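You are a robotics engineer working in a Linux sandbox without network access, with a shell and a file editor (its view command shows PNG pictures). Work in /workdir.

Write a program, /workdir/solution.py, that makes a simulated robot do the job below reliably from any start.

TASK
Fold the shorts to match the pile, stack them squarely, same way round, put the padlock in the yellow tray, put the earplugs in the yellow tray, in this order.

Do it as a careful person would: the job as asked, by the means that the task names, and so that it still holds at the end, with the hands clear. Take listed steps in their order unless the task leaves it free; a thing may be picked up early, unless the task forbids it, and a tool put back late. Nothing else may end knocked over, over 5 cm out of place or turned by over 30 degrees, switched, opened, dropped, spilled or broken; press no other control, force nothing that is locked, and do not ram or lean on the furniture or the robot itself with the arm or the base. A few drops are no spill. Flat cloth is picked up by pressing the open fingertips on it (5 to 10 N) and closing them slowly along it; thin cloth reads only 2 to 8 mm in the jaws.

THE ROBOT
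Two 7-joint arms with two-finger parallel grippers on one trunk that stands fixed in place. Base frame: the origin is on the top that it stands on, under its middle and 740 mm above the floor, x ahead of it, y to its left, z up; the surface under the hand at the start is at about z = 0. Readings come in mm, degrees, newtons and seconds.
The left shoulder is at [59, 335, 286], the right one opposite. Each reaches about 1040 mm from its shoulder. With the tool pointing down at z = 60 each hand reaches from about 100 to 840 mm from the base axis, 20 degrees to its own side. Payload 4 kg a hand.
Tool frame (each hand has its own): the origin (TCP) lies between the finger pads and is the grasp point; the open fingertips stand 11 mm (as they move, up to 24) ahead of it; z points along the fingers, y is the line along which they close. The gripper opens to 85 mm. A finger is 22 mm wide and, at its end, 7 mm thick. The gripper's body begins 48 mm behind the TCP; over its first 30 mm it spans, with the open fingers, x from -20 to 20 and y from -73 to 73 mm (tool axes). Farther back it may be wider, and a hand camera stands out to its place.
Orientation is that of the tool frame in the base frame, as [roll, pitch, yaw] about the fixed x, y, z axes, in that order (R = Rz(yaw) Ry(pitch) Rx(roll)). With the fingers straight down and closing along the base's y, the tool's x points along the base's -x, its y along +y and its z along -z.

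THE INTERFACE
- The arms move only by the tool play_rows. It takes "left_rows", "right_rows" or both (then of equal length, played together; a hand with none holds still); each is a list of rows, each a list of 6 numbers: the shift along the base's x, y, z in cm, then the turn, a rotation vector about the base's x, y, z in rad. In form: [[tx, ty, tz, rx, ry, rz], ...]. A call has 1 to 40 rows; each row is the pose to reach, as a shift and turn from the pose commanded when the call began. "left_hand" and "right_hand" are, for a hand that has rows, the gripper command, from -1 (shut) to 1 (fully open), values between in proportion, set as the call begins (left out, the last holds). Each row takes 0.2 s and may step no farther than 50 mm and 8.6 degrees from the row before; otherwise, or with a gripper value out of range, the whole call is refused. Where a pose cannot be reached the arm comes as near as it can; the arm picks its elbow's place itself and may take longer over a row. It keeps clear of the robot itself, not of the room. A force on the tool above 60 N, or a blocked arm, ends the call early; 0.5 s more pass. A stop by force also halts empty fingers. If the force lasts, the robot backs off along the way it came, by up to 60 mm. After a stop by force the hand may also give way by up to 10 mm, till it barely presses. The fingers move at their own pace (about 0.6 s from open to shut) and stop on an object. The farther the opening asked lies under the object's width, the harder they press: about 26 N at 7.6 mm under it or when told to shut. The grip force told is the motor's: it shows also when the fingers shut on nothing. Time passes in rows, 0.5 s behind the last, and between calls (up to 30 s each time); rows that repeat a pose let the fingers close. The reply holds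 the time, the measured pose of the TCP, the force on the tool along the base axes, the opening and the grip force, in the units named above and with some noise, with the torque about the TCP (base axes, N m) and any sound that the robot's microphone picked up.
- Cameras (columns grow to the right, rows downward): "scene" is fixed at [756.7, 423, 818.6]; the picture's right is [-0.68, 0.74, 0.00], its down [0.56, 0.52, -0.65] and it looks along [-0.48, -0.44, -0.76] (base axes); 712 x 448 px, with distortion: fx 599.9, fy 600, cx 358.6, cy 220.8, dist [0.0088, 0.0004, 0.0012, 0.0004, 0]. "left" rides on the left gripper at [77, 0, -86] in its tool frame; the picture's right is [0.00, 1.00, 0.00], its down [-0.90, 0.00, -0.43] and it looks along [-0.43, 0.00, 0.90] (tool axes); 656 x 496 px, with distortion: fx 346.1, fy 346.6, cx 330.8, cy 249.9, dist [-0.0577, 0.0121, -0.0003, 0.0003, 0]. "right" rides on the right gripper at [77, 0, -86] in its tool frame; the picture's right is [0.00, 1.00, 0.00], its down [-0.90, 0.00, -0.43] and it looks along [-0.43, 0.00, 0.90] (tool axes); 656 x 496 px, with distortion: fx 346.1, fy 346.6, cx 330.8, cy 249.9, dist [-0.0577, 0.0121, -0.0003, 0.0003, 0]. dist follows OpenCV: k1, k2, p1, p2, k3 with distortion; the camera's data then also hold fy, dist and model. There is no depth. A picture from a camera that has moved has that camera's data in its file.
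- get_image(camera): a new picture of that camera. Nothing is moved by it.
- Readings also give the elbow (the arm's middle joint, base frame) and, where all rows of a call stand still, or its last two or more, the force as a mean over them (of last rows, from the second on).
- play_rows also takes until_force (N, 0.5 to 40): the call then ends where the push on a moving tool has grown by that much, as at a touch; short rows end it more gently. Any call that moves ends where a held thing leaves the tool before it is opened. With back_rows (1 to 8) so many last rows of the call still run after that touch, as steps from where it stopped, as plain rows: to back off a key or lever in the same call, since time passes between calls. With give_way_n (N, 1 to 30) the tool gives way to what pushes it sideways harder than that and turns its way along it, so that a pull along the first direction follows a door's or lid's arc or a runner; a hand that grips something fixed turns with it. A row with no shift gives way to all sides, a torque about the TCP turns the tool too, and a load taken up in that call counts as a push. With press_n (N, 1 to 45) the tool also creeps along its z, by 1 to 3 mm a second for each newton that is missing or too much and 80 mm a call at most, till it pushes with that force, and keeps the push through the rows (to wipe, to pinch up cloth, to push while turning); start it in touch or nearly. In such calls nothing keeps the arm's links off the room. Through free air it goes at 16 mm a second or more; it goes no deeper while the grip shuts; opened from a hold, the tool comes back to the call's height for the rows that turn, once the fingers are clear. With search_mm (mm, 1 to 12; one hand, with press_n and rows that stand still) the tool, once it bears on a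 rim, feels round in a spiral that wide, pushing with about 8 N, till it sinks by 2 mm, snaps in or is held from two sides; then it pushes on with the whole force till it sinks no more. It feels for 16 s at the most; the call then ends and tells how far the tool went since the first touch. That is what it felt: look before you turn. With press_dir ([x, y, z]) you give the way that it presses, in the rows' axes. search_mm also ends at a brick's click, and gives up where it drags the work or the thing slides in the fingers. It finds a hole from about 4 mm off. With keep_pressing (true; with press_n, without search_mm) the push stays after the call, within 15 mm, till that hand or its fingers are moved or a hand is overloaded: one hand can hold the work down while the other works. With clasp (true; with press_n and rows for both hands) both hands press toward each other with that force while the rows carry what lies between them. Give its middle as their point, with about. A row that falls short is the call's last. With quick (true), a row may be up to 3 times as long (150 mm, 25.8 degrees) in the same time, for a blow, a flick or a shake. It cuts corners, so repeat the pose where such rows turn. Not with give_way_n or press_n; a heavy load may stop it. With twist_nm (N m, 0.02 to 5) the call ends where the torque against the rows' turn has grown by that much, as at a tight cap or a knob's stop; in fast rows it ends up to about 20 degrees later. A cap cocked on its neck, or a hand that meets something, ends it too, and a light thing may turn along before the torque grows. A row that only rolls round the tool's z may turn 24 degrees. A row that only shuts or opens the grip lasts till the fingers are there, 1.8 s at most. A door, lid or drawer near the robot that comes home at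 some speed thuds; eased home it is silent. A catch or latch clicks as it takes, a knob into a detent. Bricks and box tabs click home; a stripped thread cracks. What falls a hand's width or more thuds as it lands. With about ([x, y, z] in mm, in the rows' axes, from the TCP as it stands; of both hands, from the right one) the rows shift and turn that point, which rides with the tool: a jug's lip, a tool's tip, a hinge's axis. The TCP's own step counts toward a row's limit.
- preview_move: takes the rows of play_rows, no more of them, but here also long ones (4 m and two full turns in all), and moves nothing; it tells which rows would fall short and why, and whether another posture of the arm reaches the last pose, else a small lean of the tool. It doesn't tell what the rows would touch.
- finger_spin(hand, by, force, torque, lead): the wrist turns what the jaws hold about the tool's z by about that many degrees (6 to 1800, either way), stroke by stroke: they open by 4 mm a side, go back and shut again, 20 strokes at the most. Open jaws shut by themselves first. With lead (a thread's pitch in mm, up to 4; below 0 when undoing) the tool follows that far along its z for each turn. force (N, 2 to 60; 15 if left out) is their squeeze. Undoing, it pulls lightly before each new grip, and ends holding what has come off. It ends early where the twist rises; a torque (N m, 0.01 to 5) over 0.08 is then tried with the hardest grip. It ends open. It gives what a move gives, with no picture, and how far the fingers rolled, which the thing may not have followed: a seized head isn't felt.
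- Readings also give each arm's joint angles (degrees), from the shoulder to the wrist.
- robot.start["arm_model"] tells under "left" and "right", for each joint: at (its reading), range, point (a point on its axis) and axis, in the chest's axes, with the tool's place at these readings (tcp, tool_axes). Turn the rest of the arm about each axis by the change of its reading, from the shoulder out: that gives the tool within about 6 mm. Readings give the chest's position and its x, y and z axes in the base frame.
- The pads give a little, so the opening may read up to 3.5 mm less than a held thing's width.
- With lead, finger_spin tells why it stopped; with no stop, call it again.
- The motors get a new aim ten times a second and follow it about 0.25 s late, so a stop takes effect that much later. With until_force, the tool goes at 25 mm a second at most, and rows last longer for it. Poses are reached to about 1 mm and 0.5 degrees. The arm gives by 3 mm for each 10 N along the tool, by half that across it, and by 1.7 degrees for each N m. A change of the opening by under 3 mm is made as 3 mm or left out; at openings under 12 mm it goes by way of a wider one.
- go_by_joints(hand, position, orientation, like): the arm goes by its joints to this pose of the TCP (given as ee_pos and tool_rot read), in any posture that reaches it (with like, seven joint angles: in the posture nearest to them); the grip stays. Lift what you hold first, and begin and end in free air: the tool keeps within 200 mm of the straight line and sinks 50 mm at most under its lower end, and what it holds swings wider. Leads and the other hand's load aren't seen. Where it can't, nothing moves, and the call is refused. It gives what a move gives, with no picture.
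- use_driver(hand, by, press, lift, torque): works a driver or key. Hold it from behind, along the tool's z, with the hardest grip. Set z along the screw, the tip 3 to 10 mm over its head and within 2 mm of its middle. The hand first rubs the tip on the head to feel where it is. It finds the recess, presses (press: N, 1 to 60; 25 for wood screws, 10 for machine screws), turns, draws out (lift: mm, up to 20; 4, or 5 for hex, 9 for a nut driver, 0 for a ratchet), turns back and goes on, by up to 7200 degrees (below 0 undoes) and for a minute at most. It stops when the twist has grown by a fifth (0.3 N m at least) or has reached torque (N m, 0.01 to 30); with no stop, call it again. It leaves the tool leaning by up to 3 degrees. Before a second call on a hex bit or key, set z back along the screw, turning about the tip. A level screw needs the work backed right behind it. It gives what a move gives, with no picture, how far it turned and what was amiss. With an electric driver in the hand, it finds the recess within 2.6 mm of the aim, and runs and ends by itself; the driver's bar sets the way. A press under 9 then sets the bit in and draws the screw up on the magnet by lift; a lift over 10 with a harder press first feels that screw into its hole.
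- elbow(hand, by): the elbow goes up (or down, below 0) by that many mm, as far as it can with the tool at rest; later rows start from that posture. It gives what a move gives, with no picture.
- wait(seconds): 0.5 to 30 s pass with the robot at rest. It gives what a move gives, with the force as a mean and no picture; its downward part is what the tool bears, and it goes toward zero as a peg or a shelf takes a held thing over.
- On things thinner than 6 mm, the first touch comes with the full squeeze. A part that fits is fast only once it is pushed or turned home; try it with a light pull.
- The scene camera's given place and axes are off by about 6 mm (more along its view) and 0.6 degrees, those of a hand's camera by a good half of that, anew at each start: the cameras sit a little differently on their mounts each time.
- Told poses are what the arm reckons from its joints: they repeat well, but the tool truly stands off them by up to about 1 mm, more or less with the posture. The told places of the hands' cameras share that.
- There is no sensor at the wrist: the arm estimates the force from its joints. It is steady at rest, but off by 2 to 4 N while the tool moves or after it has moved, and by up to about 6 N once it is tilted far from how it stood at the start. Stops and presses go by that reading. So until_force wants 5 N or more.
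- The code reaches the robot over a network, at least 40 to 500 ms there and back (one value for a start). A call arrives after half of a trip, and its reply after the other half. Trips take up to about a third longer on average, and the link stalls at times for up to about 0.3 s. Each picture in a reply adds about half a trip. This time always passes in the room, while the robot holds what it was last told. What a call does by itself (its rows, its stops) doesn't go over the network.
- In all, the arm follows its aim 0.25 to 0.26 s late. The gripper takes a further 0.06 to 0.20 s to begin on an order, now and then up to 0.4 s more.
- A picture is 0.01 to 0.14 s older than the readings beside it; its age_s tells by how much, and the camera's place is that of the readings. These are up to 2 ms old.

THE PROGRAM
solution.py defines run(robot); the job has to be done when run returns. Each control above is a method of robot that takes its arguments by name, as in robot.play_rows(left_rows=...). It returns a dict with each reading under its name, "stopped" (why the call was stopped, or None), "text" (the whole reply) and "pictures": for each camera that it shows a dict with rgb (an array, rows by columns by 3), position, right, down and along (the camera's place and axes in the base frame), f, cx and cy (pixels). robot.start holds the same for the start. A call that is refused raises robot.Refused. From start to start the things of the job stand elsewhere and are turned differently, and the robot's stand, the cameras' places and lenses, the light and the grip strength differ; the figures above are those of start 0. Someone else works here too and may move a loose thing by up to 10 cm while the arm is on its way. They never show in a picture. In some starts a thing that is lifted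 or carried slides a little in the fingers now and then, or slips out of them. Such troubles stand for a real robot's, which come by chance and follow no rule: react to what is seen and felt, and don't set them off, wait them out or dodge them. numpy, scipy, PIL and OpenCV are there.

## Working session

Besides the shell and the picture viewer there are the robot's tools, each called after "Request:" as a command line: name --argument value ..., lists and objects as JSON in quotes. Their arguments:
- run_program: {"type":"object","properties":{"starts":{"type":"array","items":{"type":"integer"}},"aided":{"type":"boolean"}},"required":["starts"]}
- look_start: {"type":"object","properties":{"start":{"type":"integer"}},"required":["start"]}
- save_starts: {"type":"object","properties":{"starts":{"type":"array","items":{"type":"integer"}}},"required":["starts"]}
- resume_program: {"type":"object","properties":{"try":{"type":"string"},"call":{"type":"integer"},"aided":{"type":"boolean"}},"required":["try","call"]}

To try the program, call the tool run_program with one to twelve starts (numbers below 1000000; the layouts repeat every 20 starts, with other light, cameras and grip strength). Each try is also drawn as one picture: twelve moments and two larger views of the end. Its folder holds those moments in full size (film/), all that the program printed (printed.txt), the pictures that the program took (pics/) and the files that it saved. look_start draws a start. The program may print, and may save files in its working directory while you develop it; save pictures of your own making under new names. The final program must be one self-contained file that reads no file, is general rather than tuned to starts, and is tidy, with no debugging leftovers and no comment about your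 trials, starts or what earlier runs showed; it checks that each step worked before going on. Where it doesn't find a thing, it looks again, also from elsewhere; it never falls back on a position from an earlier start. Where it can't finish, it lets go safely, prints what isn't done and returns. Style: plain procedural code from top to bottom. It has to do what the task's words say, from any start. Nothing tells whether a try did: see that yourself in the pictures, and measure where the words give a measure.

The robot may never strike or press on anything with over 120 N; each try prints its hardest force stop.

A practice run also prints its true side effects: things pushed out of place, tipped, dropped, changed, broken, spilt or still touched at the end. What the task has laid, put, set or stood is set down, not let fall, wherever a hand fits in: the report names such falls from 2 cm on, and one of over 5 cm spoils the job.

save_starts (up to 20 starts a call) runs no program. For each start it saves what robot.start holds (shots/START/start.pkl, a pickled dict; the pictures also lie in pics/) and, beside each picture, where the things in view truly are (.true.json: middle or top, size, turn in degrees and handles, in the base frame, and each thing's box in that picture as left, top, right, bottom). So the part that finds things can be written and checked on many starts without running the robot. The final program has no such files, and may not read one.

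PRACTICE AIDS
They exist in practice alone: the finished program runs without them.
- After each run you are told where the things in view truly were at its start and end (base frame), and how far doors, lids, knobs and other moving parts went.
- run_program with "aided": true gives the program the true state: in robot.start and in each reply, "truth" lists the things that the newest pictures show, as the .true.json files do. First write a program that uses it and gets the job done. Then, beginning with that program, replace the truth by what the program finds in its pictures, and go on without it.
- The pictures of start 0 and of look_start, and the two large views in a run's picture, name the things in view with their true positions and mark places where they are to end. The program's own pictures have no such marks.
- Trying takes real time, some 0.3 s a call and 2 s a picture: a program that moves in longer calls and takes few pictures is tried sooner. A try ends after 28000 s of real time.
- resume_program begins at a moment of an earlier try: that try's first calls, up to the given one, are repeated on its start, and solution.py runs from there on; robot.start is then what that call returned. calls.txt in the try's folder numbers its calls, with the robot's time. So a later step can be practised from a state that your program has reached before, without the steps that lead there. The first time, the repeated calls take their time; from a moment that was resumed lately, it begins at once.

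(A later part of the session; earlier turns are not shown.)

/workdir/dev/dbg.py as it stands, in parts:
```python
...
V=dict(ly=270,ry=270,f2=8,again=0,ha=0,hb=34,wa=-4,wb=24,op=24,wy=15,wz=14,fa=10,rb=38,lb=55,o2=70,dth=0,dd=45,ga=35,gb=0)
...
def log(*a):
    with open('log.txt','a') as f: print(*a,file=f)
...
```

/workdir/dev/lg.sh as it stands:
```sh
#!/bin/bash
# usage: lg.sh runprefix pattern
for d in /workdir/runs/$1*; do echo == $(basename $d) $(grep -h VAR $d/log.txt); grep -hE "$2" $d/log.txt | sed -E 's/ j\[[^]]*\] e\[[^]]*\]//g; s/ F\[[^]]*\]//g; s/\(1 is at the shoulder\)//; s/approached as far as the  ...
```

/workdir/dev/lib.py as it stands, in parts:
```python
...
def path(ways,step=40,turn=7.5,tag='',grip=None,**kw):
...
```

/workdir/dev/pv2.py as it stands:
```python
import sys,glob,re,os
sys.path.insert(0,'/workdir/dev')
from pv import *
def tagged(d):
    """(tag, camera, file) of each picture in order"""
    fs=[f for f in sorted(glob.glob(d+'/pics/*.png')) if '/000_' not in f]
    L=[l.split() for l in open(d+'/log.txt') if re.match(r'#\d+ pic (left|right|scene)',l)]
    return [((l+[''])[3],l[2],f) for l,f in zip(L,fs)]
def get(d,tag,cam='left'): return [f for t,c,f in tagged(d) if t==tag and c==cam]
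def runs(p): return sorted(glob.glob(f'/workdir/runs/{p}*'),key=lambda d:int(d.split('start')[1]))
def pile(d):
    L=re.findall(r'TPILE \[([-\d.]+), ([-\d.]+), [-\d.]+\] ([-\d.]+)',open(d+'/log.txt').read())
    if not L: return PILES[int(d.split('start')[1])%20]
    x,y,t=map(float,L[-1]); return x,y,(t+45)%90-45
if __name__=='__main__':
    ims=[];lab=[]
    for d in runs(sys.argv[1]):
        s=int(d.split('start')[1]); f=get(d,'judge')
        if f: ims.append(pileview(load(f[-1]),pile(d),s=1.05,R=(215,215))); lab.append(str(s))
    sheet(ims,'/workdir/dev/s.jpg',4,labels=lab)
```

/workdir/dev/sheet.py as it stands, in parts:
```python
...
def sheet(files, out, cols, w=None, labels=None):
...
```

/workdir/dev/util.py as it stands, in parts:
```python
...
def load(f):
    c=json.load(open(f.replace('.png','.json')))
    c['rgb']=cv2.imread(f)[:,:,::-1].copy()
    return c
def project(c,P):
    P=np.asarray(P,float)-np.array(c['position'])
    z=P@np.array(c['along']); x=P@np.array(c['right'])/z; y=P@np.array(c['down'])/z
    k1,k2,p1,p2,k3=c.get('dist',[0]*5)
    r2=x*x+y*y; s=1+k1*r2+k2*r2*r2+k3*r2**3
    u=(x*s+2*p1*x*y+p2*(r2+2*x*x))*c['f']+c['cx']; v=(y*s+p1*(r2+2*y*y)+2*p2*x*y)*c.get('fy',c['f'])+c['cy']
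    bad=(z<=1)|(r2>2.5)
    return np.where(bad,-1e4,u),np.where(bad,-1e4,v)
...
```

```bash
cd /workdir; python3 dev/pv2.py 014; dev/lg.sh 014 'JUDGE|HALF|DRAG|stopped|reach' 260
```

```text
== 014_start40 VAR 0 {'peek': 'pressed closed laid hang over lay drag', 'clothonly': 1, 'o2': 85, 'f2': 8, 'lb': 45}
HALF [128.8 305.4] 1.1 480.3 0.482 219 295.0
DRAG 190 218
JUDGE [-54,97,33] [-61,113,38] [-133,0,34] [-132,12,51] [-125,-171,51] [24,-40,42] top 76.0 corners [-61,113] [-123,-177] [151,-137] [136,112]
== 014_start41 VAR 1 {'peek': 'pressed closed laid hang over lay drag', 'clothonly': 1, 'o2': 66, 'again': 66, 'lb': 45, 'ga': 45, 'f2': 10}
HALF [127.6 310.1] -1.1 475.6 0.49 227 312.0
DRAG 250 255
JUDGE [-43,101,33] [-41,139,34] [-152,30,32] [-130,58,46] [-154,-124,56] [16,-22,42] top 71.0 corners [-130,64] [-154,-138] [128,-145] [145,105]
== 014_start43 VAR 3 {'peek': 'pressed closed laid hang over lay drag', 'clothonly': 1, 'o2': 66, 'again': 66, 'lb': 45, 'ga': 45, 'f2': 10}
HALF [123.9 209.2] -0.0 482.0 0.485 223 304.0
DRAG 90 173
JUDGE [-48,88,33] [-73,108,34] [-134,-16,33] [-117,24,51] [-111,-161,52] [28,-36,41] top 63.0 corners [-109,-177] [156,-153] [140,122] [-73,108]
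== 014_start44 VAR 4 {'peek': 'pressed closed laid hang over lay drag', 'clothonly': 1, 'o2': 80, 'ly': 180, 'ry': 180, 'lb': 32, 'rb': 32, 'dd': 50, 'ga': 25}
HALF [124.8 155. ] 1.1 480.8 0.49 238 298.0
DRAG 105 290
JUDGE [-9,107,34] [-38,123,34] [-163,39,23] [-165,26,53] [-168,-151,42] [8,-29,41] top 83.0 corners [-163,39] [-168,-151] [134,-148] [142,113]
== 014_start47 VAR 7 {'peek': 'pressed closed laid hang over lay drag', 'clothonly': 1, 'o2': 80, 'ly': 180, 'lb': 32, 'dd': 50, 'ga': 25}
HALF [131.  308.5] -0.0 472.0 0.485 244 304.0
DRAG 225 209
JUDGE [4,118,34] [-12,138,45] [-148,-26,32] [-150,-12,53] [-115,-188,33] [29,-34,42] top 85.0 corners [-154,-6] [-111,-193] [153,-130] [153,124]
== 014_start48 VAR 8 {'peek': 'pressed closed laid hang over lay drag', 'clothonly': 1, 'o2': 80, 'ly': 180, 'lb': 32, 'dd': 50, 'ga': 25}
HALF [123.6  97.4] 1.1 486.3 0.489 241 301.0
DRAG 20 290
JUDGE [5,125,33] [-18,144,39] [-151,29,34] [-152,17,54] [-141,-161,45] [17,-24,43] top 74.0 corners [-154,26] [-141,-161] [128,-142] [150,116]
== 014_start49 VAR 9 {'peek': 'pressed closed laid hang over lay drag', 'clothonly': 1, 'o2': 85, 'f2': 18, 'lb': 45}
#16 t28.5 pinch l [591.8,-99.8,4.8] [180,1,5] o8.8 g0.7 | r [150.3,21.9,5.1] [-180,0,6] o2.9 g40.5 stops so far: 1, the hardest at 60 N stopped in row 1 (right hand): the force on the tool passed its limit at 60 N (the readings are from after the stop)
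HALF [119.3 194.2] 2.3 487.8 0.489 221 301.0
DRAG 85 179
JUDGE [-36,69,33] [-63,85,48] [-111,-22,35] [-104,8,49] [-88,-186,33] [40,-48,43] top 70.0 corners [-84,-190] [165,-144] [133,111] [-63,85]
== 014_start51 VAR 11 {'peek': 'pressed closed laid hang over lay drag', 'clothonly': 1, 'o2': 80, 'ly': 180, 'ry': 180, 'lb': 32, 'rb': 32, 'dd': 50, 'ga': 25}
HALF [130.5 196.5] 1.1 480.2 0.495 240 300.0
DRAG 175 290
JUDGE [-5,99,33] [-19,135,34] [-166,13,24] [-161,10,52] [-153,-172,48] [17,-34,41] top 76.0 corners [-161,19] [-153,-172] [151,-148] [138,110]
== 014_start52 VAR 12 {'peek': 'pressed closed laid hang over lay drag', 'clothonly': 1, 'o2': 85, 'f2': 8, 'lb': 45}
HALF [128.8 310.2] 1.1 475.5 0.487 218 302.0
DRAG 180 182
JUDGE [-66,96,33] [-84,115,25] [-148,4,34] [-120,35,44] [-125,-148,61] [12,-30,41] top 69.0 corners [-89,112] [-127,-162] [125,-145] [128,120]
== 014_start54 VAR 14 {'peek': 'pressed closed laid hang over lay drag', 'clothonly': 1, 'o2': 80, 'ly': 180, 'lb': 32, 'dd': 50, 'ga': 25}
HALF [127.2 305. ] -1.1 477.9 0.491 255 316.0
DRAG 180 234
JUDGE [23,137,35] [-2,147,35] [-150,-26,33] [-144,1,46] [-105,-183,42] [33,-26,43] top 78.0 corners [-145,7] [-102,-190] [148,-132] [158,131]
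== 014_start58 VAR 18 {'peek': 'pressed closed laid hang over lay drag', 'clothonly': 1, 'o2': 85, 'f2': 18, 'lb': 45}
HALF [135.3 294.2] 0.0 474.0 0.508 237 318.0
DRAG 235 191
JUDGE [-46,114,33] [-58,148,32] [-155,30,33] [-133,37,53] [-142,-150,55] [13,-19,41] top 60.0 corners [-58,148] [-144,-152] [134,-146] [114,142]
== 014_start59 VAR 19 {'peek': 'pressed closed laid hang over lay drag', 'clothonly': 1, 'o2': 80, 'ly': 180, 'ry': 180, 'lb': 32, 'rb': 32, 'dd': 50, 'ga': 25}
HALF [132.  300.5] -0.0 472.0 0.491 250 312.0
DRAG 190 215
JUDGE [12,96,33] [-10,133,35] [-135,8,1] [-168,34,33] [-166,-152,39] [19,-21,40] top 70.0 corners [-166,39] [-165,-154] [165,-128] [149,127]
```

View /workdir/dev/s.jpg

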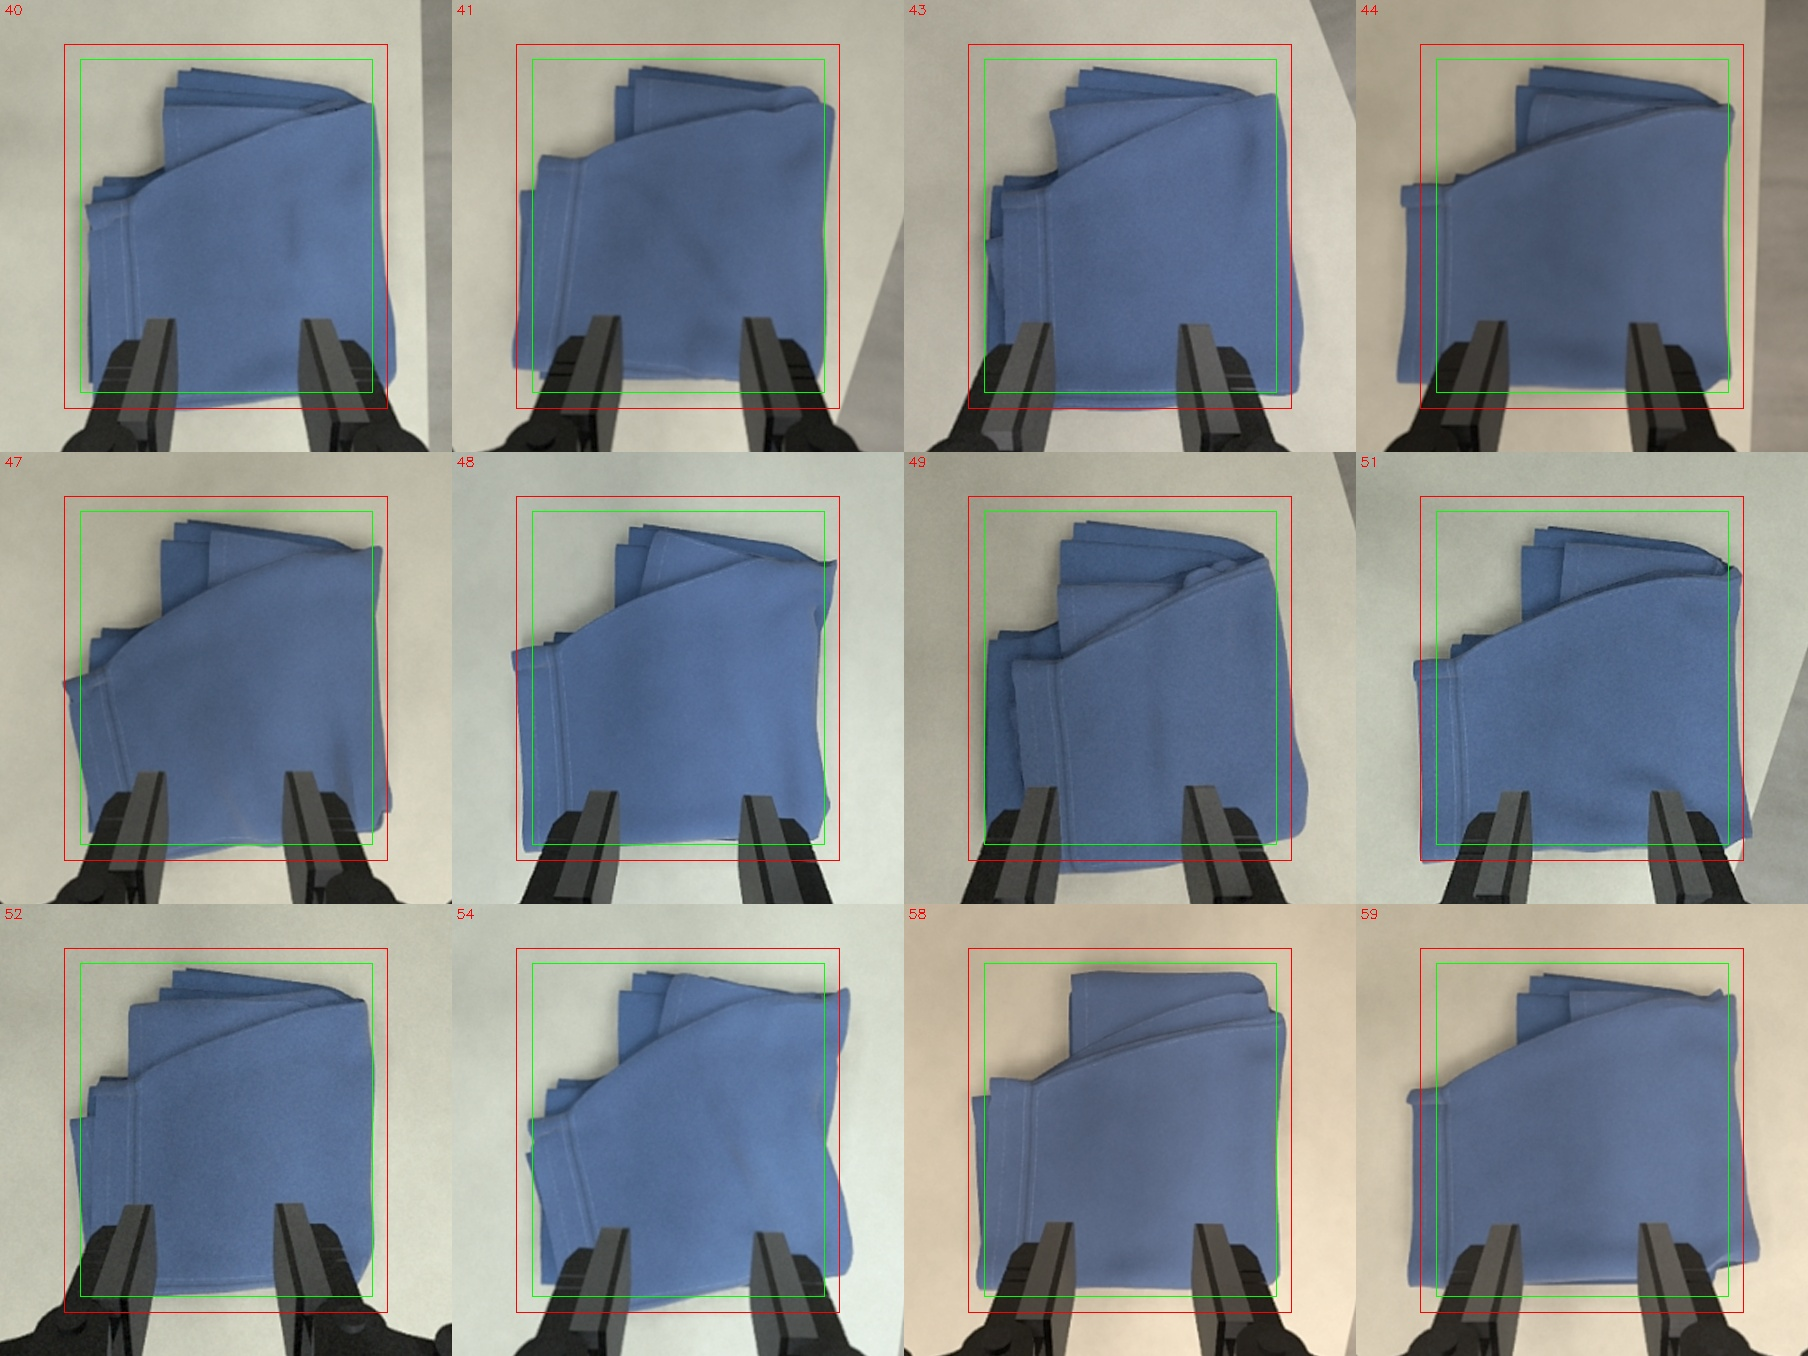

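```bash
cd /workdir; sed -n 335,430p dev/main.py; cat dev/pv2.py; ls runs | tail -30; ls runs/014_start40 runs/014_start40/pics runs/014_start40/film
```

```text
    """The patch of the kind's colour that is nearest to its size, as a dict, or None."""
    grid = grid_around(centre, half, 1)
    mask, seen, value = colour_mask(picture, grid, kind)
    found = []
    for blob in blobs(cv2.morphologyEx(mask.astype(np.uint8), cv2.MORPH_CLOSE, disc(2)), 120):
        hull = cv2.convexHull(grid[blob].astype(np.float32))
        middle, size, heading = cv2.minAreaRect(hull)
        fill = cv2.contourArea(hull) / max(size[0] * size[1], 1)
        if size[0] < size[1]:
            size, heading = size[::-1], heading + 90
        found.append({"frame": (np.array(middle), heading), "size": np.array(size), "whole": all_seen(blob, seen),
                      "misfit": np.abs(np.subtract(size, kind["size"])).max() + 40 * max(0.92 - fill, 0)})
    thing = min(found, key=lambda thing: thing["misfit"], default=None)
    if thing and kind is THINGS["padlock"]:
        # its frame points along the shackle, the darkest stretch beside the body
        middle, heading = thing["frame"]
        shade = {}
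        for turn in (0, 90, 180, 270):
            a, b = to_frame((middle, heading + turn), grid)
            shade[turn] = np.percentile(np.where(seen, value, 1)[(a > 25) & (a < 48) & (np.abs(b) < 15)], 25)
        turn = min(shade, key=shade.get)
        thing.update(frame=(middle, heading + turn), size=thing["size"][::-1 if turn % 180 else 1])
    return thing


def close_look(bot, kind, spot, height, yaw):
    """Look straight down on the thing near the spot, following it till it is seen whole. None if it is not there."""
    for aside in (0, 0, 40, -40):
        over = spot + 0.1 * height * unit(yaw + 180) + aside * unit(yaw + 90)
        travel(bot, {"right": view_pose("right", over, height, yaw, 0)}, grip=OPEN)
        thing = spot_thing(snap(bot, "right"), spot, 0.8 * height, kind)
        if thing is None:
            return None
        near = np.linalg.norm(thing["frame"][0] - spot) < 0.15 * height
        if near and thing["whole"] and thing["misfit"] < 0.05 * kind["size"][0] + 5:
            break
        spot = thing["frame"][0]
    return thing if thing["whole"] and thing["misfit"] < 30 else None


def find_thing(bot, name, kind, guess=None):
    """Find a coloured thing with the right hand's camera: at the guess if there is one, else all over its side."""
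    height = 300 if kind is TRAY else 230
    thing = None if guess is None else close_look(bot, kind, guess, height, 180)
    for spot in np.array([[460, -200], [460, 100], [460, -500], [300, -100]], float):
        if thing:
            break
        pictures = survey(bot, "right", spot, 180, 400)
        found = [spot_thing(picture, spot, 400, kind) for picture in pictures]
        for rough in sorted(filter(None, found), key=lambda thing: thing["misfit"]):
            thing = thing or close_look(bot, kind, rough["frame"][0], height, 180)
    if not thing:
        raise RuntimeError(f"could not find the {name}")
    return thing


# ---------------------------------------------------------------- the shorts

def pinch(bot, spots, width, force=8, again=False):
    """Press the open fingertips on the spots and shut them along the cloth. Tells whether both hands hold some."""
    travel(bot, {hand: shifted(q, z=16 - 0.15 * width) for hand, q in spots.items()}, step=30, grip=width)
    PRESS["press_n"] = force
    stay(bot, HANDS, 6, **PRESS)
    peek(bot, "pressed")  #DBG
    stay(bot, HANDS, 2, grip=0, **PRESS)
    if again:
        peek(bot, "closed")  #DBG
        travel(bot, {hand: shifted(q, z=22) for hand, q in spots.items()}, step=30)
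        stay(bot, HANDS, 1, grip=again)
        travel(bot, {hand: shifted(q, z=20 - 0.15 * again) for hand, q in spots.items()}, step=30)
        stay(bot, HANDS, 6, **PRESS)
        stay(bot, HANDS, 2, grip=0, **PRESS)
    peek(bot, "closed")  #DBG
    if min(opening(bot, hand) for hand in HANDS) > 1:
        return True
    stay(bot, HANDS, 1, grip=width)
    travel(bot, {hand: shifted(q, z=100) for hand, q in spots.items()})
    return False


def pinch_right_edge(bot, frame, length, half):
    """The left hand takes the right edge at the hem, the right hand at the waist; one finger stands beside the cloth."""
    width, beside = 66, {"left": 5, "right": 8}
    heading = frame[1]
    edges = {"left": (length - 20, -half["hem"]), "right": (20, -half["waist"])}

    def spot(hand, z):
        a, b = edges[hand]
        q = pose(to_base(frame, a, b - beside[hand] + width / 2), z, heading + 180, 6 * unit(heading + 90))
        return reachable(hand, q, heading)

    travel(bot, {hand: spot(hand, 100) for hand in HANDS}, grip=width)
    for hand, end in (("left", 1), ("right", -1)):
        edges[hand] = edge_near_corner(snap(bot, hand), frame, *edges[hand], end)
        if edges[hand] is None:
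            return False
import sys,glob,re,os
sys.path.insert(0,'/workdir/dev')
from pv import *
def tagged(d):
    """(tag, camera, file) of each picture in order"""
    fs=[f for f in sorted(glob.glob(d+'/pics/*.png')) if '/000_' not in f]
    L=[l.split() for l in open(d+'/log.txt') if re.match(r'#\d+ pic (left|right|scene)',l)]
    return [((l+[''])[3],l[2],f) for l,f in zip(L,fs)]
def get(d,tag,cam='left'): return [f for t,c,f in tagged(d) if t==tag and c==cam]
def runs(p): return sorted(glob.glob(f'/workdir/runs/{p}*'),key=lambda d:int(d.split('start')[1]))
def pile(d):
    L=re.findall(r'TPILE \[([-\d.]+), ([-\d.]+), [-\d.]+\] ([-\d.]+)',open(d+'/log.txt').read())
    if not L: return PILES[int(d.split('start')[1])%20]
    x,y,t=map(float,L[-1]); return x,y,(t+45)%90-45
if __name__=='__main__':
    ims=[];lab=[]
    for d in runs(sys.argv[1]):
        s=int(d.split('start')[1]); f=get(d,'judge')
        if f: ims.append(pileview(load(f[-1]),pile(d),s=1.05,R=(215,215))); lab.append(str(s))
    sheet(ims,'/workdir/dev/s.jpg',4,labels=lab)
010_start12
010_start14
010_start19
010_start3
010_start7
010_start8
013_start20
013_start21
013_start23
013_start24
013_start27
013_start28
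013_start29
013_start31
013_start32
013_start34
013_start37
013_start38
014_start40
014_start41
014_start43
014_start44
014_start47
014_start48
014_start49
014_start51
014_start52
014_start54
014_start58
014_start59
runs/014_start40:
calls.txt
film
film.png
log.txt
pics
printed.txt
solution.py

runs/014_start40/film:
00_0s.png
01_6s.png
02_21s.png
03_30s.png
04_43s.png
05_49s.png
06_63s.png
07_67s.png
08_78s.png
09_85s.png
10_97s.png
11_97s.png

runs/014_start40/pics:
000_left.json
000_left.png
000_right.json
000_right.png
000_scene.json
000_scene.png
004_left.json
004_left.png
006_left.json
006_left.png
009_left.json
009_left.png
010_right.json
010_right.png
013_left.json
013_left.png
016_left.json
016_left.png
020_left.json
020_left.png
027_left.json
027_left.png
029_left.json
029_left.png
032_left.json
032_left.png
034_left.json
034_left.png
039_left.json
039_left.png
042_left.json
042_left.png
044_scene.json
044_scene.png
045_left.json
045_left.png
049_left.json
049_left.png
052_left.json
052_left.png
058_left.json
058_left.png
063_left.json
063_left.png
```

```bash
cd /workdir; cat dev/pv.py | head -60; cat > dev/st.py <<'E'
import sys,re,json,numpy as np
sys.path.insert(0,'/workdir/dev')
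from pv2 import runs,pile
def truths(d):
    out=[];tag=''
    for l in open(d+'/log.txt'):
        m=re.match(r'#(\d+) pic (\w+) ?(\w*)',l)
        if m: tag=m.group(1)+':'+m.group(3)
        if l.startswith('   TRUTH'):
            p=l.split()[1:]; out.append((tag,np.array(json.loads(p[0])),np.array(json.loads(p[1])),float(p[2]),np.array(json.loads(p[3]))))
        if l.startswith('HALF'): out.append(('HALF',)+out[-1][1:])
    return out
def fr(p,o,h):
    h=np.radians(h);R=np.array([[np.cos(h),np.sin(h)],[-np.sin(h),np.cos(h)]]);p=np.atleast_2d(p).astype(float)
    return np.c_[(p[:,:2]-o)@R.T,p[:,2:]]
def S(a): return str(np.round(a).astype(int).tolist()).replace(' ','')
if __name__=='__main__':
  for d in runs(sys.argv[1]):
    T=truths(d); t0=T[0]; o=t0[4][:2]; c=t0[2]; ax=(c[0]+c[1])/2-(c[2]+c[3])/2; h=np.degrees(np.arctan2(ax[1],ax[0]))
    th=[t for t in T if t[0]=='HALF'][0]
    H=[l for l in open(d+'/log.txt') if l.startswith('HALF')][0]
    n=[float(x) for x in re.findall(r'-?\d+\.?\d*',H)]
    print(d.split('/')[-1],S(fr(th[2],o,h)),'neck',S(fr(th[4],o,h)[0]),'top',th[3],'fold',S(fr(n[:2],o,h)[0]),round(n[2]-h,1),'w',n[-1])
  print(S(fr(t0[2],o,h)))
E
python3 dev/st.py 014; python3 dev/st.py 013
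```

```text
import sys,glob,cv2,numpy as np
sys.path.insert(0,'/workdir/dev')
from util import *; from sheet import sheet
PILES={0:(441,783,0),1:(428,823,18),2:(421,806,2),3:(393,731,-21),4:(463,675,1),5:(471,753,2),6:(351,728,-12),7:(339,823,17),8:(387,636,-2),9:(376,732,-16),10:(452,695,0),11:(439,716,18),12:(387,784,3),13:(361,693,8),14:(397,779,7),15:(431,793,4),16:(391,809,8),17:(437,727,20),18:(383,833,12),19:(392,800,5)}
def pileview(c,pile,z=42,s=1.3,R=(220,240),lines=True):
    cx,cy,th=pile; t=np.radians(th); U=np.array([np.cos(t),np.sin(t)]); V=np.array([-U[1],U[0]])
    vv,uu=np.meshgrid(np.arange(R[1],-R[1],-1/s),np.arange(-R[0],R[0],1/s),indexing='ij')
    Pp=np.dstack([cx+uu*U[0]+vv*V[0],cy+uu*U[1]+vv*V[1],np.full_like(uu,z)])
    u,v=project(c,Pp)
    im=cv2.remap(c['rgb'],u.astype('f4'),v.astype('f4'),cv2.INTER_CUBIC)[:,:,::-1].copy()
    im=(255*(im/255.)**.75).astype('u1')
    f=lambda u,v:(int(round((u+R[0])*s)),int(round((R[1]-v)*s)))
    if lines:
        cv2.rectangle(im,f(-139,158.5),f(139,-158.5),(0,255,0),1)
        cv2.rectangle(im,f(-139-15,158.5+15),f(139+15,-158.5-15),(0,0,255),1)
    return im
if __name__=='__main__':
    ims=[];lab=[]
    for d in sorted(glob.glob(f'/workdir/runs/{sys.argv[1]}*')):
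        s=int(d.split('start')[1]); f=sorted(glob.glob(d+'/pics/*_left.png'))[-1]
        ims.append(pileview(load(f),PILES[s%20])); lab.append(str(s))
    sheet(ims,'/workdir/dev/s.jpg',3,labels=lab)
014_start40 [[476,303,16],[475,317,2],[-4,197,4],[1,189,26]] neck [-2,10,16] top 31.0 fold [-1,10] 1.3 w 295.0
014_start41 [[482,297,18],[474,318,3],[-3,195,5],[6,187,27]] neck [-2,8,13] top 27.0 fold [-2,15] -0.9 w 312.0
014_start43 [[481,309,16],[477,318,2],[-2,195,5],[5,189,28]] neck [0,10,16] top 28.0 fold [-6,14] 0.2 w 304.0
014_start44 [[477,294,12],[478,319,2],[-1,198,5],[-1,186,27]] neck [0,6,14] top 35.0 fold [-5,10] 1.3 w 298.0
014_start47 [[477,304,15],[475,319,2],[-3,193,4],[6,187,25]] neck [0,11,18] top 28.0 fold [1,14] 0.2 w 304.0
014_start48 [[476,298,15],[476,319,3],[-2,195,5],[-3,184,25]] neck [0,4,13] top 34.0 fold [-6,2] 1.3 w 301.0
014_start49 [[479,307,14],[472,318,3],[-4,188,4],[-2,188,26]] neck [0,1,10] top 29.0 fold [-11,-1] 2.5 w 301.0
014_start51 [[478,286,14],[475,319,2],[-3,193,5],[0,184,27]] neck [0,4,15] top 38.0 fold [0,2] 1.3 w 300.0
014_start52 [[469,305,23],[475,320,2],[-2,194,5],[4,192,21]] neck [1,9,17] top 23.0 fold [-1,15] 1.3 w 302.0
014_start54 [[480,294,18],[472,318,2],[-6,193,5],[7,185,30]] neck [-4,6,14] top 30.0 fold [-3,10] -0.9 w 316.0
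014_start58 [[479,291,16],[475,321,3],[-2,193,6],[8,178,22]] neck [1,-1,7] top 24.0 fold [5,-1] 0.2 w 318.0
014_start59 [[477,297,17],[474,321,3],[-2,193,5],[4,182,27]] neck [0,3,11] top 27.0 fold [2,6] 0.2 w 312.0
[[481,-315,7],[479,319,7],[-1,198,7],[2,-195,11]]Traceback (most recent call last):
  File "/workdir/dev/st.py", line 20, in <module>
    th=[t for t in T if t[0]=='HALF'][0]
       ~~~~~~~~~~~~~~~~~~~~~~~~~~~~~~^^^
IndexError: list index out of range
```

```bash
cd /workdir; cat > dev/st2.py <<'E'
import sys; sys.path.insert(0,'/workdir/dev')
from st import *
for d in runs(sys.argv[1]):
    T=truths(d); x,y,h=pile(d); txt=open(d+'/log.txt').read()
    m=re.search(r'DRAG (\d+) (\d+)',txt); 
    if not m: continue
    sh=float(m.group(1)); dd=float((re.findall(r"'dd': (\d+)",txt)+[45])[0]); dv=sh*np.array([np.cos(np.radians(dd)),np.sin(np.radians(dd)),0])
    print(d.split('/')[-1],'pile',(x,y,round(h)),m.group(0),re.search(r"'clothonly': 1,(.*)}",txt).group(1))
    for t in T:
        tag=t[0].split(':')[-1]
        if tag in('lay','drag','judge'):
            print('   ',tag.ljust(6),S(fr(np.vstack([t[2],t[4]]),np.array([x,y]),h)+(dv if tag=='lay' else 0)))
E
python3 dev/st2.py 014
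```

```text
014_start40 pile (446.0, 779.0, -1) DRAG 190 218  'o2': 85, 'f2': 8, 'lb': 45
    lay    [[-23,113,8],[-40,120,9],[-80,14,1],[-95,19,18],[-92,-165,13]]
    drag   [[-54,96,33],[-61,111,40],[-133,0,34],[-136,6,53],[-125,-177,47]]
    judge  [[-54,97,33],[-61,113,38],[-133,0,34],[-132,12,51],[-125,-171,51]]
014_start41 pile (428.0, 824.0, 18) DRAG 250 255  'o2': 66, 'again': 66, 'lb': 45, 'ga': 45, 'f2': 10
    lay    [[11,124,1],[-21,148,5],[-121,27,2],[-126,37,27],[-114,-142,17]]
    drag   [[-43,101,33],[-40,138,36],[-154,29,31],[-136,54,47],[-154,-128,56]]
    judge  [[-43,101,33],[-41,139,34],[-152,30,32],[-130,58,46],[-154,-124,56]]
014_start43 pile (393.0, 732.0, -21) DRAG 90 173  'o2': 66, 'again': 66, 'lb': 45, 'ga': 45, 'f2': 10
    lay    [[0,124,33],[-36,129,34],[-72,15,31],[-129,22,25],[-76,-151,2]]
    drag   [[-47,87,33],[-74,108,34],[-135,-16,33],[-131,9,55],[-111,-177,37]]
    judge  [[-48,88,33],[-73,108,34],[-134,-16,33],[-117,24,51],[-111,-161,52]]
014_start44 pile (464.0, 675.0, 2) DRAG 105 290  'o2': 80, 'ly': 180, 'ry': 180, 'lb': 32, 'rb': 32, 'dd': 50, 'ga': 25
    lay    [[-7,117,34],[-38,131,34],[-146,53,5],[-163,22,29],[-153,-141,4]]
    drag   [[-9,107,34],[-38,122,34],[-163,39,23],[-165,25,53],[-168,-151,43]]
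    judge  [[-9,107,34],[-38,123,34],[-163,39,23],[-165,26,53],[-168,-151,42]]
014_start47 pile (339.0, 824.0, 17) DRAG 225 209  'o2': 80, 'ly': 180, 'lb': 32, 'dd': 50, 'ga': 25
    lay    [[29,150,34],[2,160,31],[-63,39,1],[-85,39,16],[-81,-138,14]]
    drag   [[4,118,34],[-12,138,46],[-148,-26,32],[-150,-13,53],[-115,-188,34]]
    judge  [[4,118,34],[-12,138,45],[-148,-26,32],[-150,-12,53],[-115,-188,33]]
014_start48 pile (387.0, 637.0, -1) DRAG 20 290  'o2': 80, 'ly': 180, 'lb': 32, 'dd': 50, 'ga': 25
    lay    [[18,129,33],[-15,146,39],[-145,35,30],[-150,23,49],[-142,-155,43]]
    drag   [[5,125,33],[-18,144,40],[-151,29,34],[-153,17,54],[-141,-161,45]]
    judge  [[5,125,33],[-18,144,39],[-151,29,34],[-152,17,54],[-141,-161,45]]
014_start49 pile (378.0, 734.0, -16) DRAG 85 179  'o2': 85, 'f2': 18, 'lb': 45
    lay    [[24,118,33],[-16,119,43],[-58,16,34],[-74,25,43],[-62,-158,5]]
    drag   [[-37,67,33],[-62,85,48],[-113,-25,34],[-122,-8,46],[-87,-196,16]]
    judge  [[-36,69,33],[-63,85,48],[-111,-22,35],[-104,8,49],[-88,-186,33]]
014_start51 pile (440.0, 717.0, 18) DRAG 175 290  'o2': 80, 'ly': 180, 'ry': 180, 'lb': 32, 'rb': 32, 'dd': 50, 'ga': 25
    lay    [[-1,110,33],[-15,144,34],[-125,45,2],[-155,23,19],[-123,-148,7]]
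    drag   [[-5,99,33],[-19,133,34],[-166,12,24],[-161,9,52],[-153,-172,48]]
    judge  [[-5,99,33],[-19,135,34],[-166,13,24],[-161,10,52],[-153,-172,48]]
014_start52 pile (388.0, 785.0, 3) DRAG 180 182  'o2': 85, 'f2': 8, 'lb': 45
    lay    [[-6,119,6],[-25,136,2],[-66,28,2],[-96,20,11],[-75,-161,8]]
    drag   [[-66,95,33],[-85,114,26],[-149,3,33],[-135,15,46],[-125,-171,55]]
    judge  [[-66,96,33],[-84,115,25],[-148,4,34],[-120,35,44],[-125,-148,61]]
014_start54 pile (397.0, 780.0, 7) DRAG 180 234  'o2': 80, 'ly': 180, 'lb': 32, 'dd': 50, 'ga': 25
    lay    [[34,155,34],[7,155,35],[-84,31,2],[-112,42,10],[-93,-143,14]]
    drag   [[22,137,36],[-2,146,35],[-150,-27,33],[-144,0,47],[-105,-184,42]]
    judge  [[23,137,35],[-2,147,35],[-150,-26,33],[-144,1,46],[-105,-183,42]]
014_start58 pile (384.0, 834.0, 12) DRAG 235 191  'o2': 85, 'f2': 18, 'lb': 45
    lay    [[28,129,7],[19,157,2],[-63,42,2],[-83,24,17],[-67,-147,2]]
    drag   [[-47,112,33],[-61,146,32],[-158,28,32],[-139,28,52],[-143,-159,51]]
    judge  [[-46,114,33],[-58,148,32],[-155,30,33],[-133,37,53],[-142,-150,55]]
014_start59 pile (393.0, 800.0, 5) DRAG 190 215  'o2': 80, 'ly': 180, 'ry': 180, 'lb': 32, 'rb': 32, 'dd': 50, 'ga': 25
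    lay    [[45,141,33],[10,157,40],[-57,50,2],[-147,37,12],[-97,-135,1]]
    drag   [[12,96,33],[-10,132,37],[-134,7,1],[-168,34,33],[-166,-151,40]]
    judge  [[12,96,33],[-10,133,35],[-135,8,1],[-168,34,33],[-166,-152,39]]
```

```bash
cd /workdir; cat dev/sheet.py; python3 - <<'E'
import sys; sys.path.insert(0,'/workdir/dev')
from pv2 import *
ims=[];lab=[]
for s in (54,59,58):
    d=f'/workdir/runs/014_start{s}'
    for tag in ('hang','over','lay','drag'):
        f=get(d,tag,'scene' if tag=='hang' else 'left')[-1]
        ims.append(cv2.resize(cv2.imread(f),(480,340))); lab.append(f'{s} {tag}')
sheet(ims,'/workdir/dev/s.jpg',4,labels=lab)
E
```

```text
import sys, cv2, numpy as np
def sheet(files, out, cols, w=None, labels=None):
    ims=[]
    for i,f in enumerate(files):
        im=cv2.imread(f) if isinstance(f,str) else f.copy()
        if w: im=cv2.resize(im,(w,int(im.shape[0]*w/im.shape[1])),interpolation=cv2.INTER_AREA)
        lab = labels[i] if labels else (f if isinstance(f,str) else str(i))
        cv2.putText(im,lab[-40:],(4,14),0,0.45,(0,0,255),1)
        ims.append(im)
    H=max(i.shape[0] for i in ims); W=max(i.shape[1] for i in ims)
    rows=(len(ims)+cols-1)//cols
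    S=np.zeros((rows*H,cols*W,3),np.uint8)
    for i,im in enumerate(ims):
        S[i//cols*H:i//cols*H+im.shape[0], i%cols*W:i%cols*W+im.shape[1]]=im
    cv2.imwrite(out,S)
if __name__=='__main__':
    sheet(sys.argv[4:], sys.argv[1], int(sys.argv[2]), int(sys.argv[3]))
```

View /workdir/dev/s.jpg

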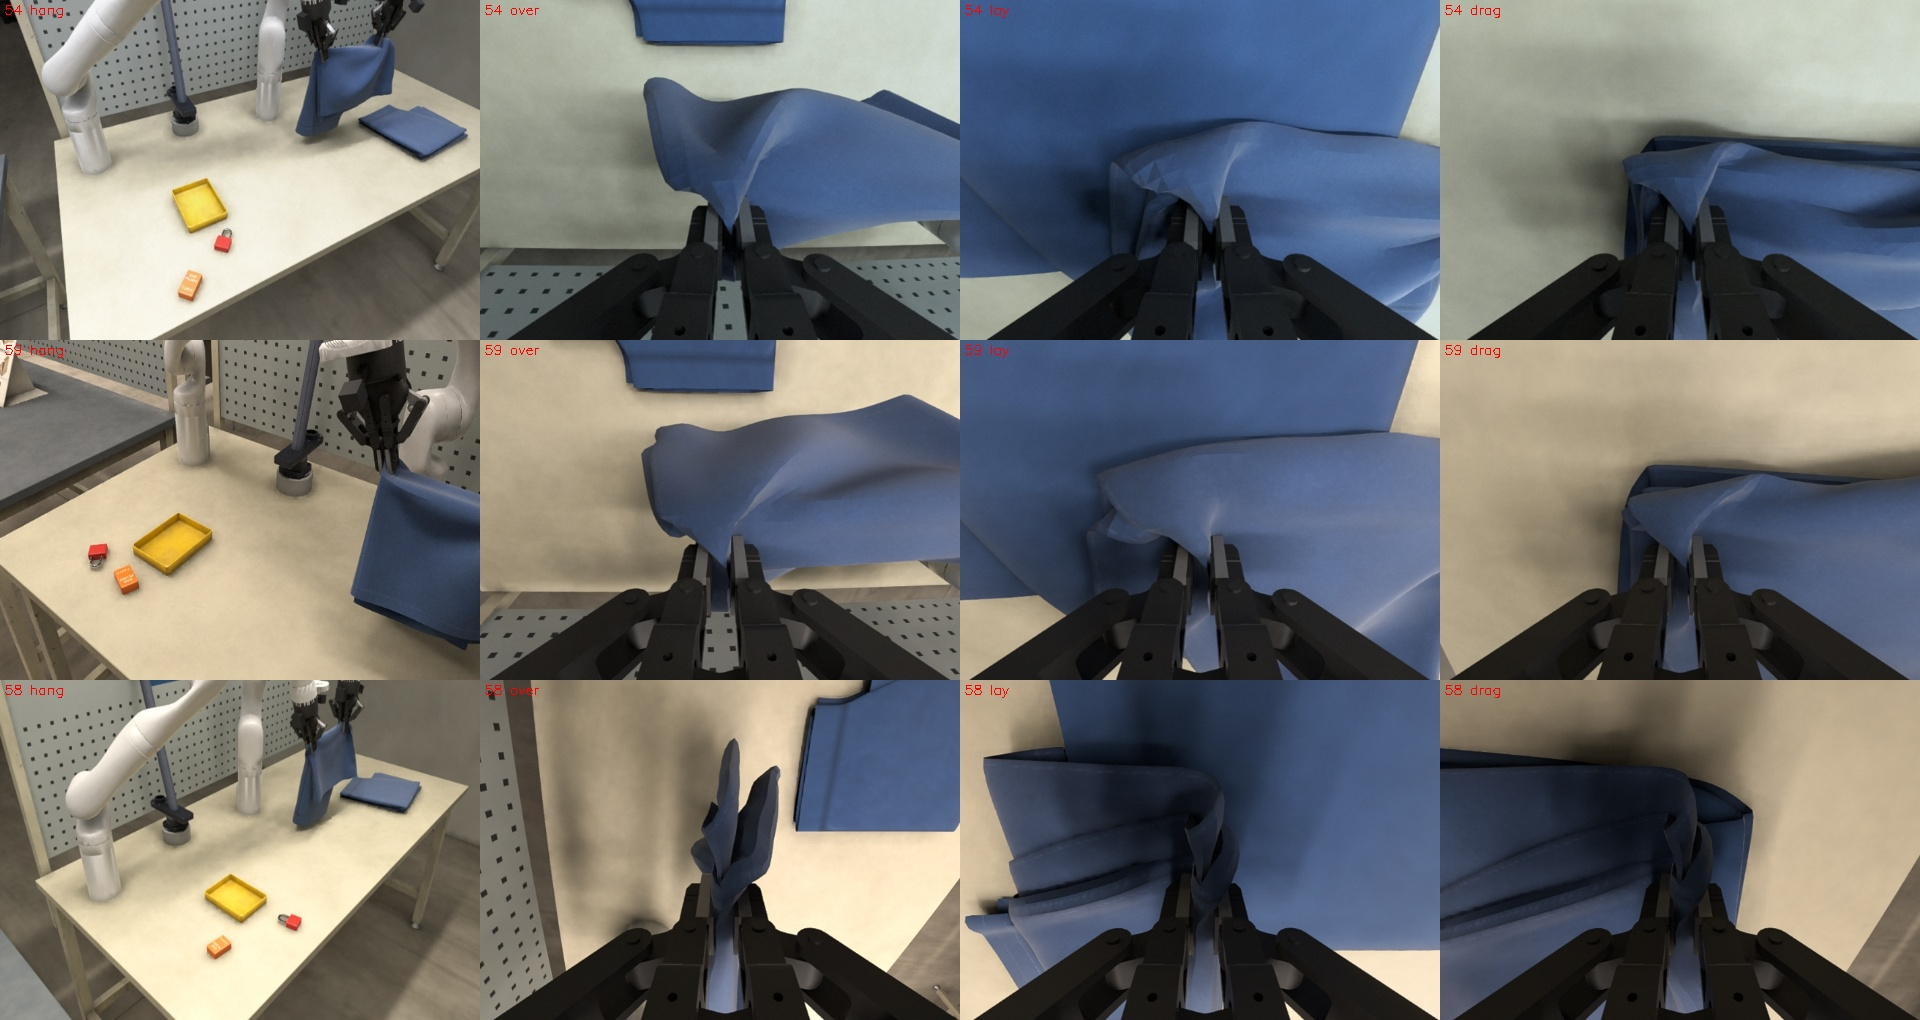

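```bash
cd /workdir; cat dev/util.py | head -40; cat > dev/hv.py <<'E'
import sys; sys.path.insert(0,'/workdir/dev')
from st import *
from pv2 import *
def rect(c,o,h,A=(-40,520),B=(-60,350),z=10,s=1.0):
    t=np.radians(h); U=np.array([np.cos(t),np.sin(t)]); V=np.array([-U[1],U[0]])
    vv,uu=np.meshgrid(np.arange(B[1],B[0],-1/s),np.arange(A[0],A[1],1/s),indexing='ij')
    P=np.dstack([o[0]+uu*U[0]+vv*V[0],o[1]+uu*U[1]+vv*V[1],np.full_like(uu,z)])
    u,v=project(c,P)
    im=cv2.remap(c['rgb'],u.astype('f4'),v.astype('f4'),cv2.INTER_CUBIC)[:,:,::-1].copy()
    im=(255*(im/255.)**.7).astype('u1')
    f=lambda u,v:(int(round((u-A[0])*s)),int(round((B[1]-v)*s)))
    cv2.rectangle(im,f(0,317),f(478,0),(0,255,0),1)
    return im
if __name__=='__main__':
  ims=[];lab=[]
  for d in runs(sys.argv[1]):
    T=truths(d); t0=T[0]; o=t0[4][:2]; c=t0[2]; ax=(c[0]+c[1])/2-(c[2]+c[3])/2; h=np.degrees(np.arctan2(ax[1],ax[0]))
    th=[t for t in tagged(d)]
    L=open(d+'/log.txt').read().split('HALF')[0]; n=len(re.findall(r'#\d+ pic (left|right|scene)',L))
    ims.append(rect(load(th[n-1][2]),o,h,s=0.85)); lab.append(d[-7:])
  sheet(ims,'/workdir/dev/s.jpg',4,labels=lab)
E
python3 dev/hv.py 014
```

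```text
import json, cv2, numpy as np
def load(f):
    c=json.load(open(f.replace('.png','.json')))
    c['rgb']=cv2.imread(f)[:,:,::-1].copy()
    return c
def project(c,P):
    P=np.asarray(P,float)-np.array(c['position'])
    z=P@np.array(c['along']); x=P@np.array(c['right'])/z; y=P@np.array(c['down'])/z
    k1,k2,p1,p2,k3=c.get('dist',[0]*5)
    r2=x*x+y*y; s=1+k1*r2+k2*r2*r2+k3*r2**3
    u=(x*s+2*p1*x*y+p2*(r2+2*x*x))*c['f']+c['cx']; v=(y*s+p1*(r2+2*y*y)+2*p2*x*y)*c.get('fy',c['f'])+c['cy']
    bad=(z<=1)|(r2>2.5)
    return np.where(bad,-1e4,u),np.where(bad,-1e4,v)
def top(c,z,x0,x1,y0,y1,s=1,grid=True):
    X,Y=np.meshgrid(np.arange(x0,x1,1/s),np.arange(y0,y1,1/s),indexing='ij')
    u,v=project(c,np.dstack([X,Y,np.full_like(X,z)]))
    im=cv2.remap(c['rgb'],u.astype('f4'),v.astype('f4'),cv2.INTER_CUBIC)[:,:,::-1].copy()
    if grid:
        o=im.copy()
        for x in range(int(np.ceil(x0/50))*50,int(x1),50):
            cv2.line(o,(0,int((x-x0)*s)),(im.shape[1],int((x-x0)*s)),(0,255,255),1)
        for y in range(int(np.ceil(y0/50))*50,int(y1),50):
            cv2.line(o,(int((y-y0)*s),0),(int((y-y0)*s),im.shape[0]),(0,255,255),1)
        im=cv2.addWeighted(im,.75,o,.25,0)
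        for x in range(int(np.ceil(x0/50))*50,int(x1),50): cv2.putText(im,str(x),(0,int((x-x0)*s)+4),0,.4,(0,0,255),1)
        for y in range(int(np.ceil(y0/50))*50,int(y1),50): cv2.putText(im,str(y),(int((y-y0)*s)-12,im.shape[0]-4),0,.4,(0,0,255),1)
    return im
def ray(c,u,v):
    K=np.array([[c['f'],0,c['cx']],[0,c.get('fy',c['f']),c['cy']],[0,0,1.]])
    x,y=cv2.undistortPoints(np.array([[[u,v]]],float),K,np.array(c['dist'],float))[0,0]
    d=x*np.array(c['right'])+y*np.array(c['down'])+np.array(c['along'])
    return np.array(c['position']),d/np.linalg.norm(d)
def tri(*obs):
    A=np.zeros((3,3));b=np.zeros(3)
    for c,u,v in obs:
        o,d=ray(c,u,v);M=np.eye(3)-np.outer(d,d);A+=M;b+=M@o
    return np.linalg.solve(A,b)
```

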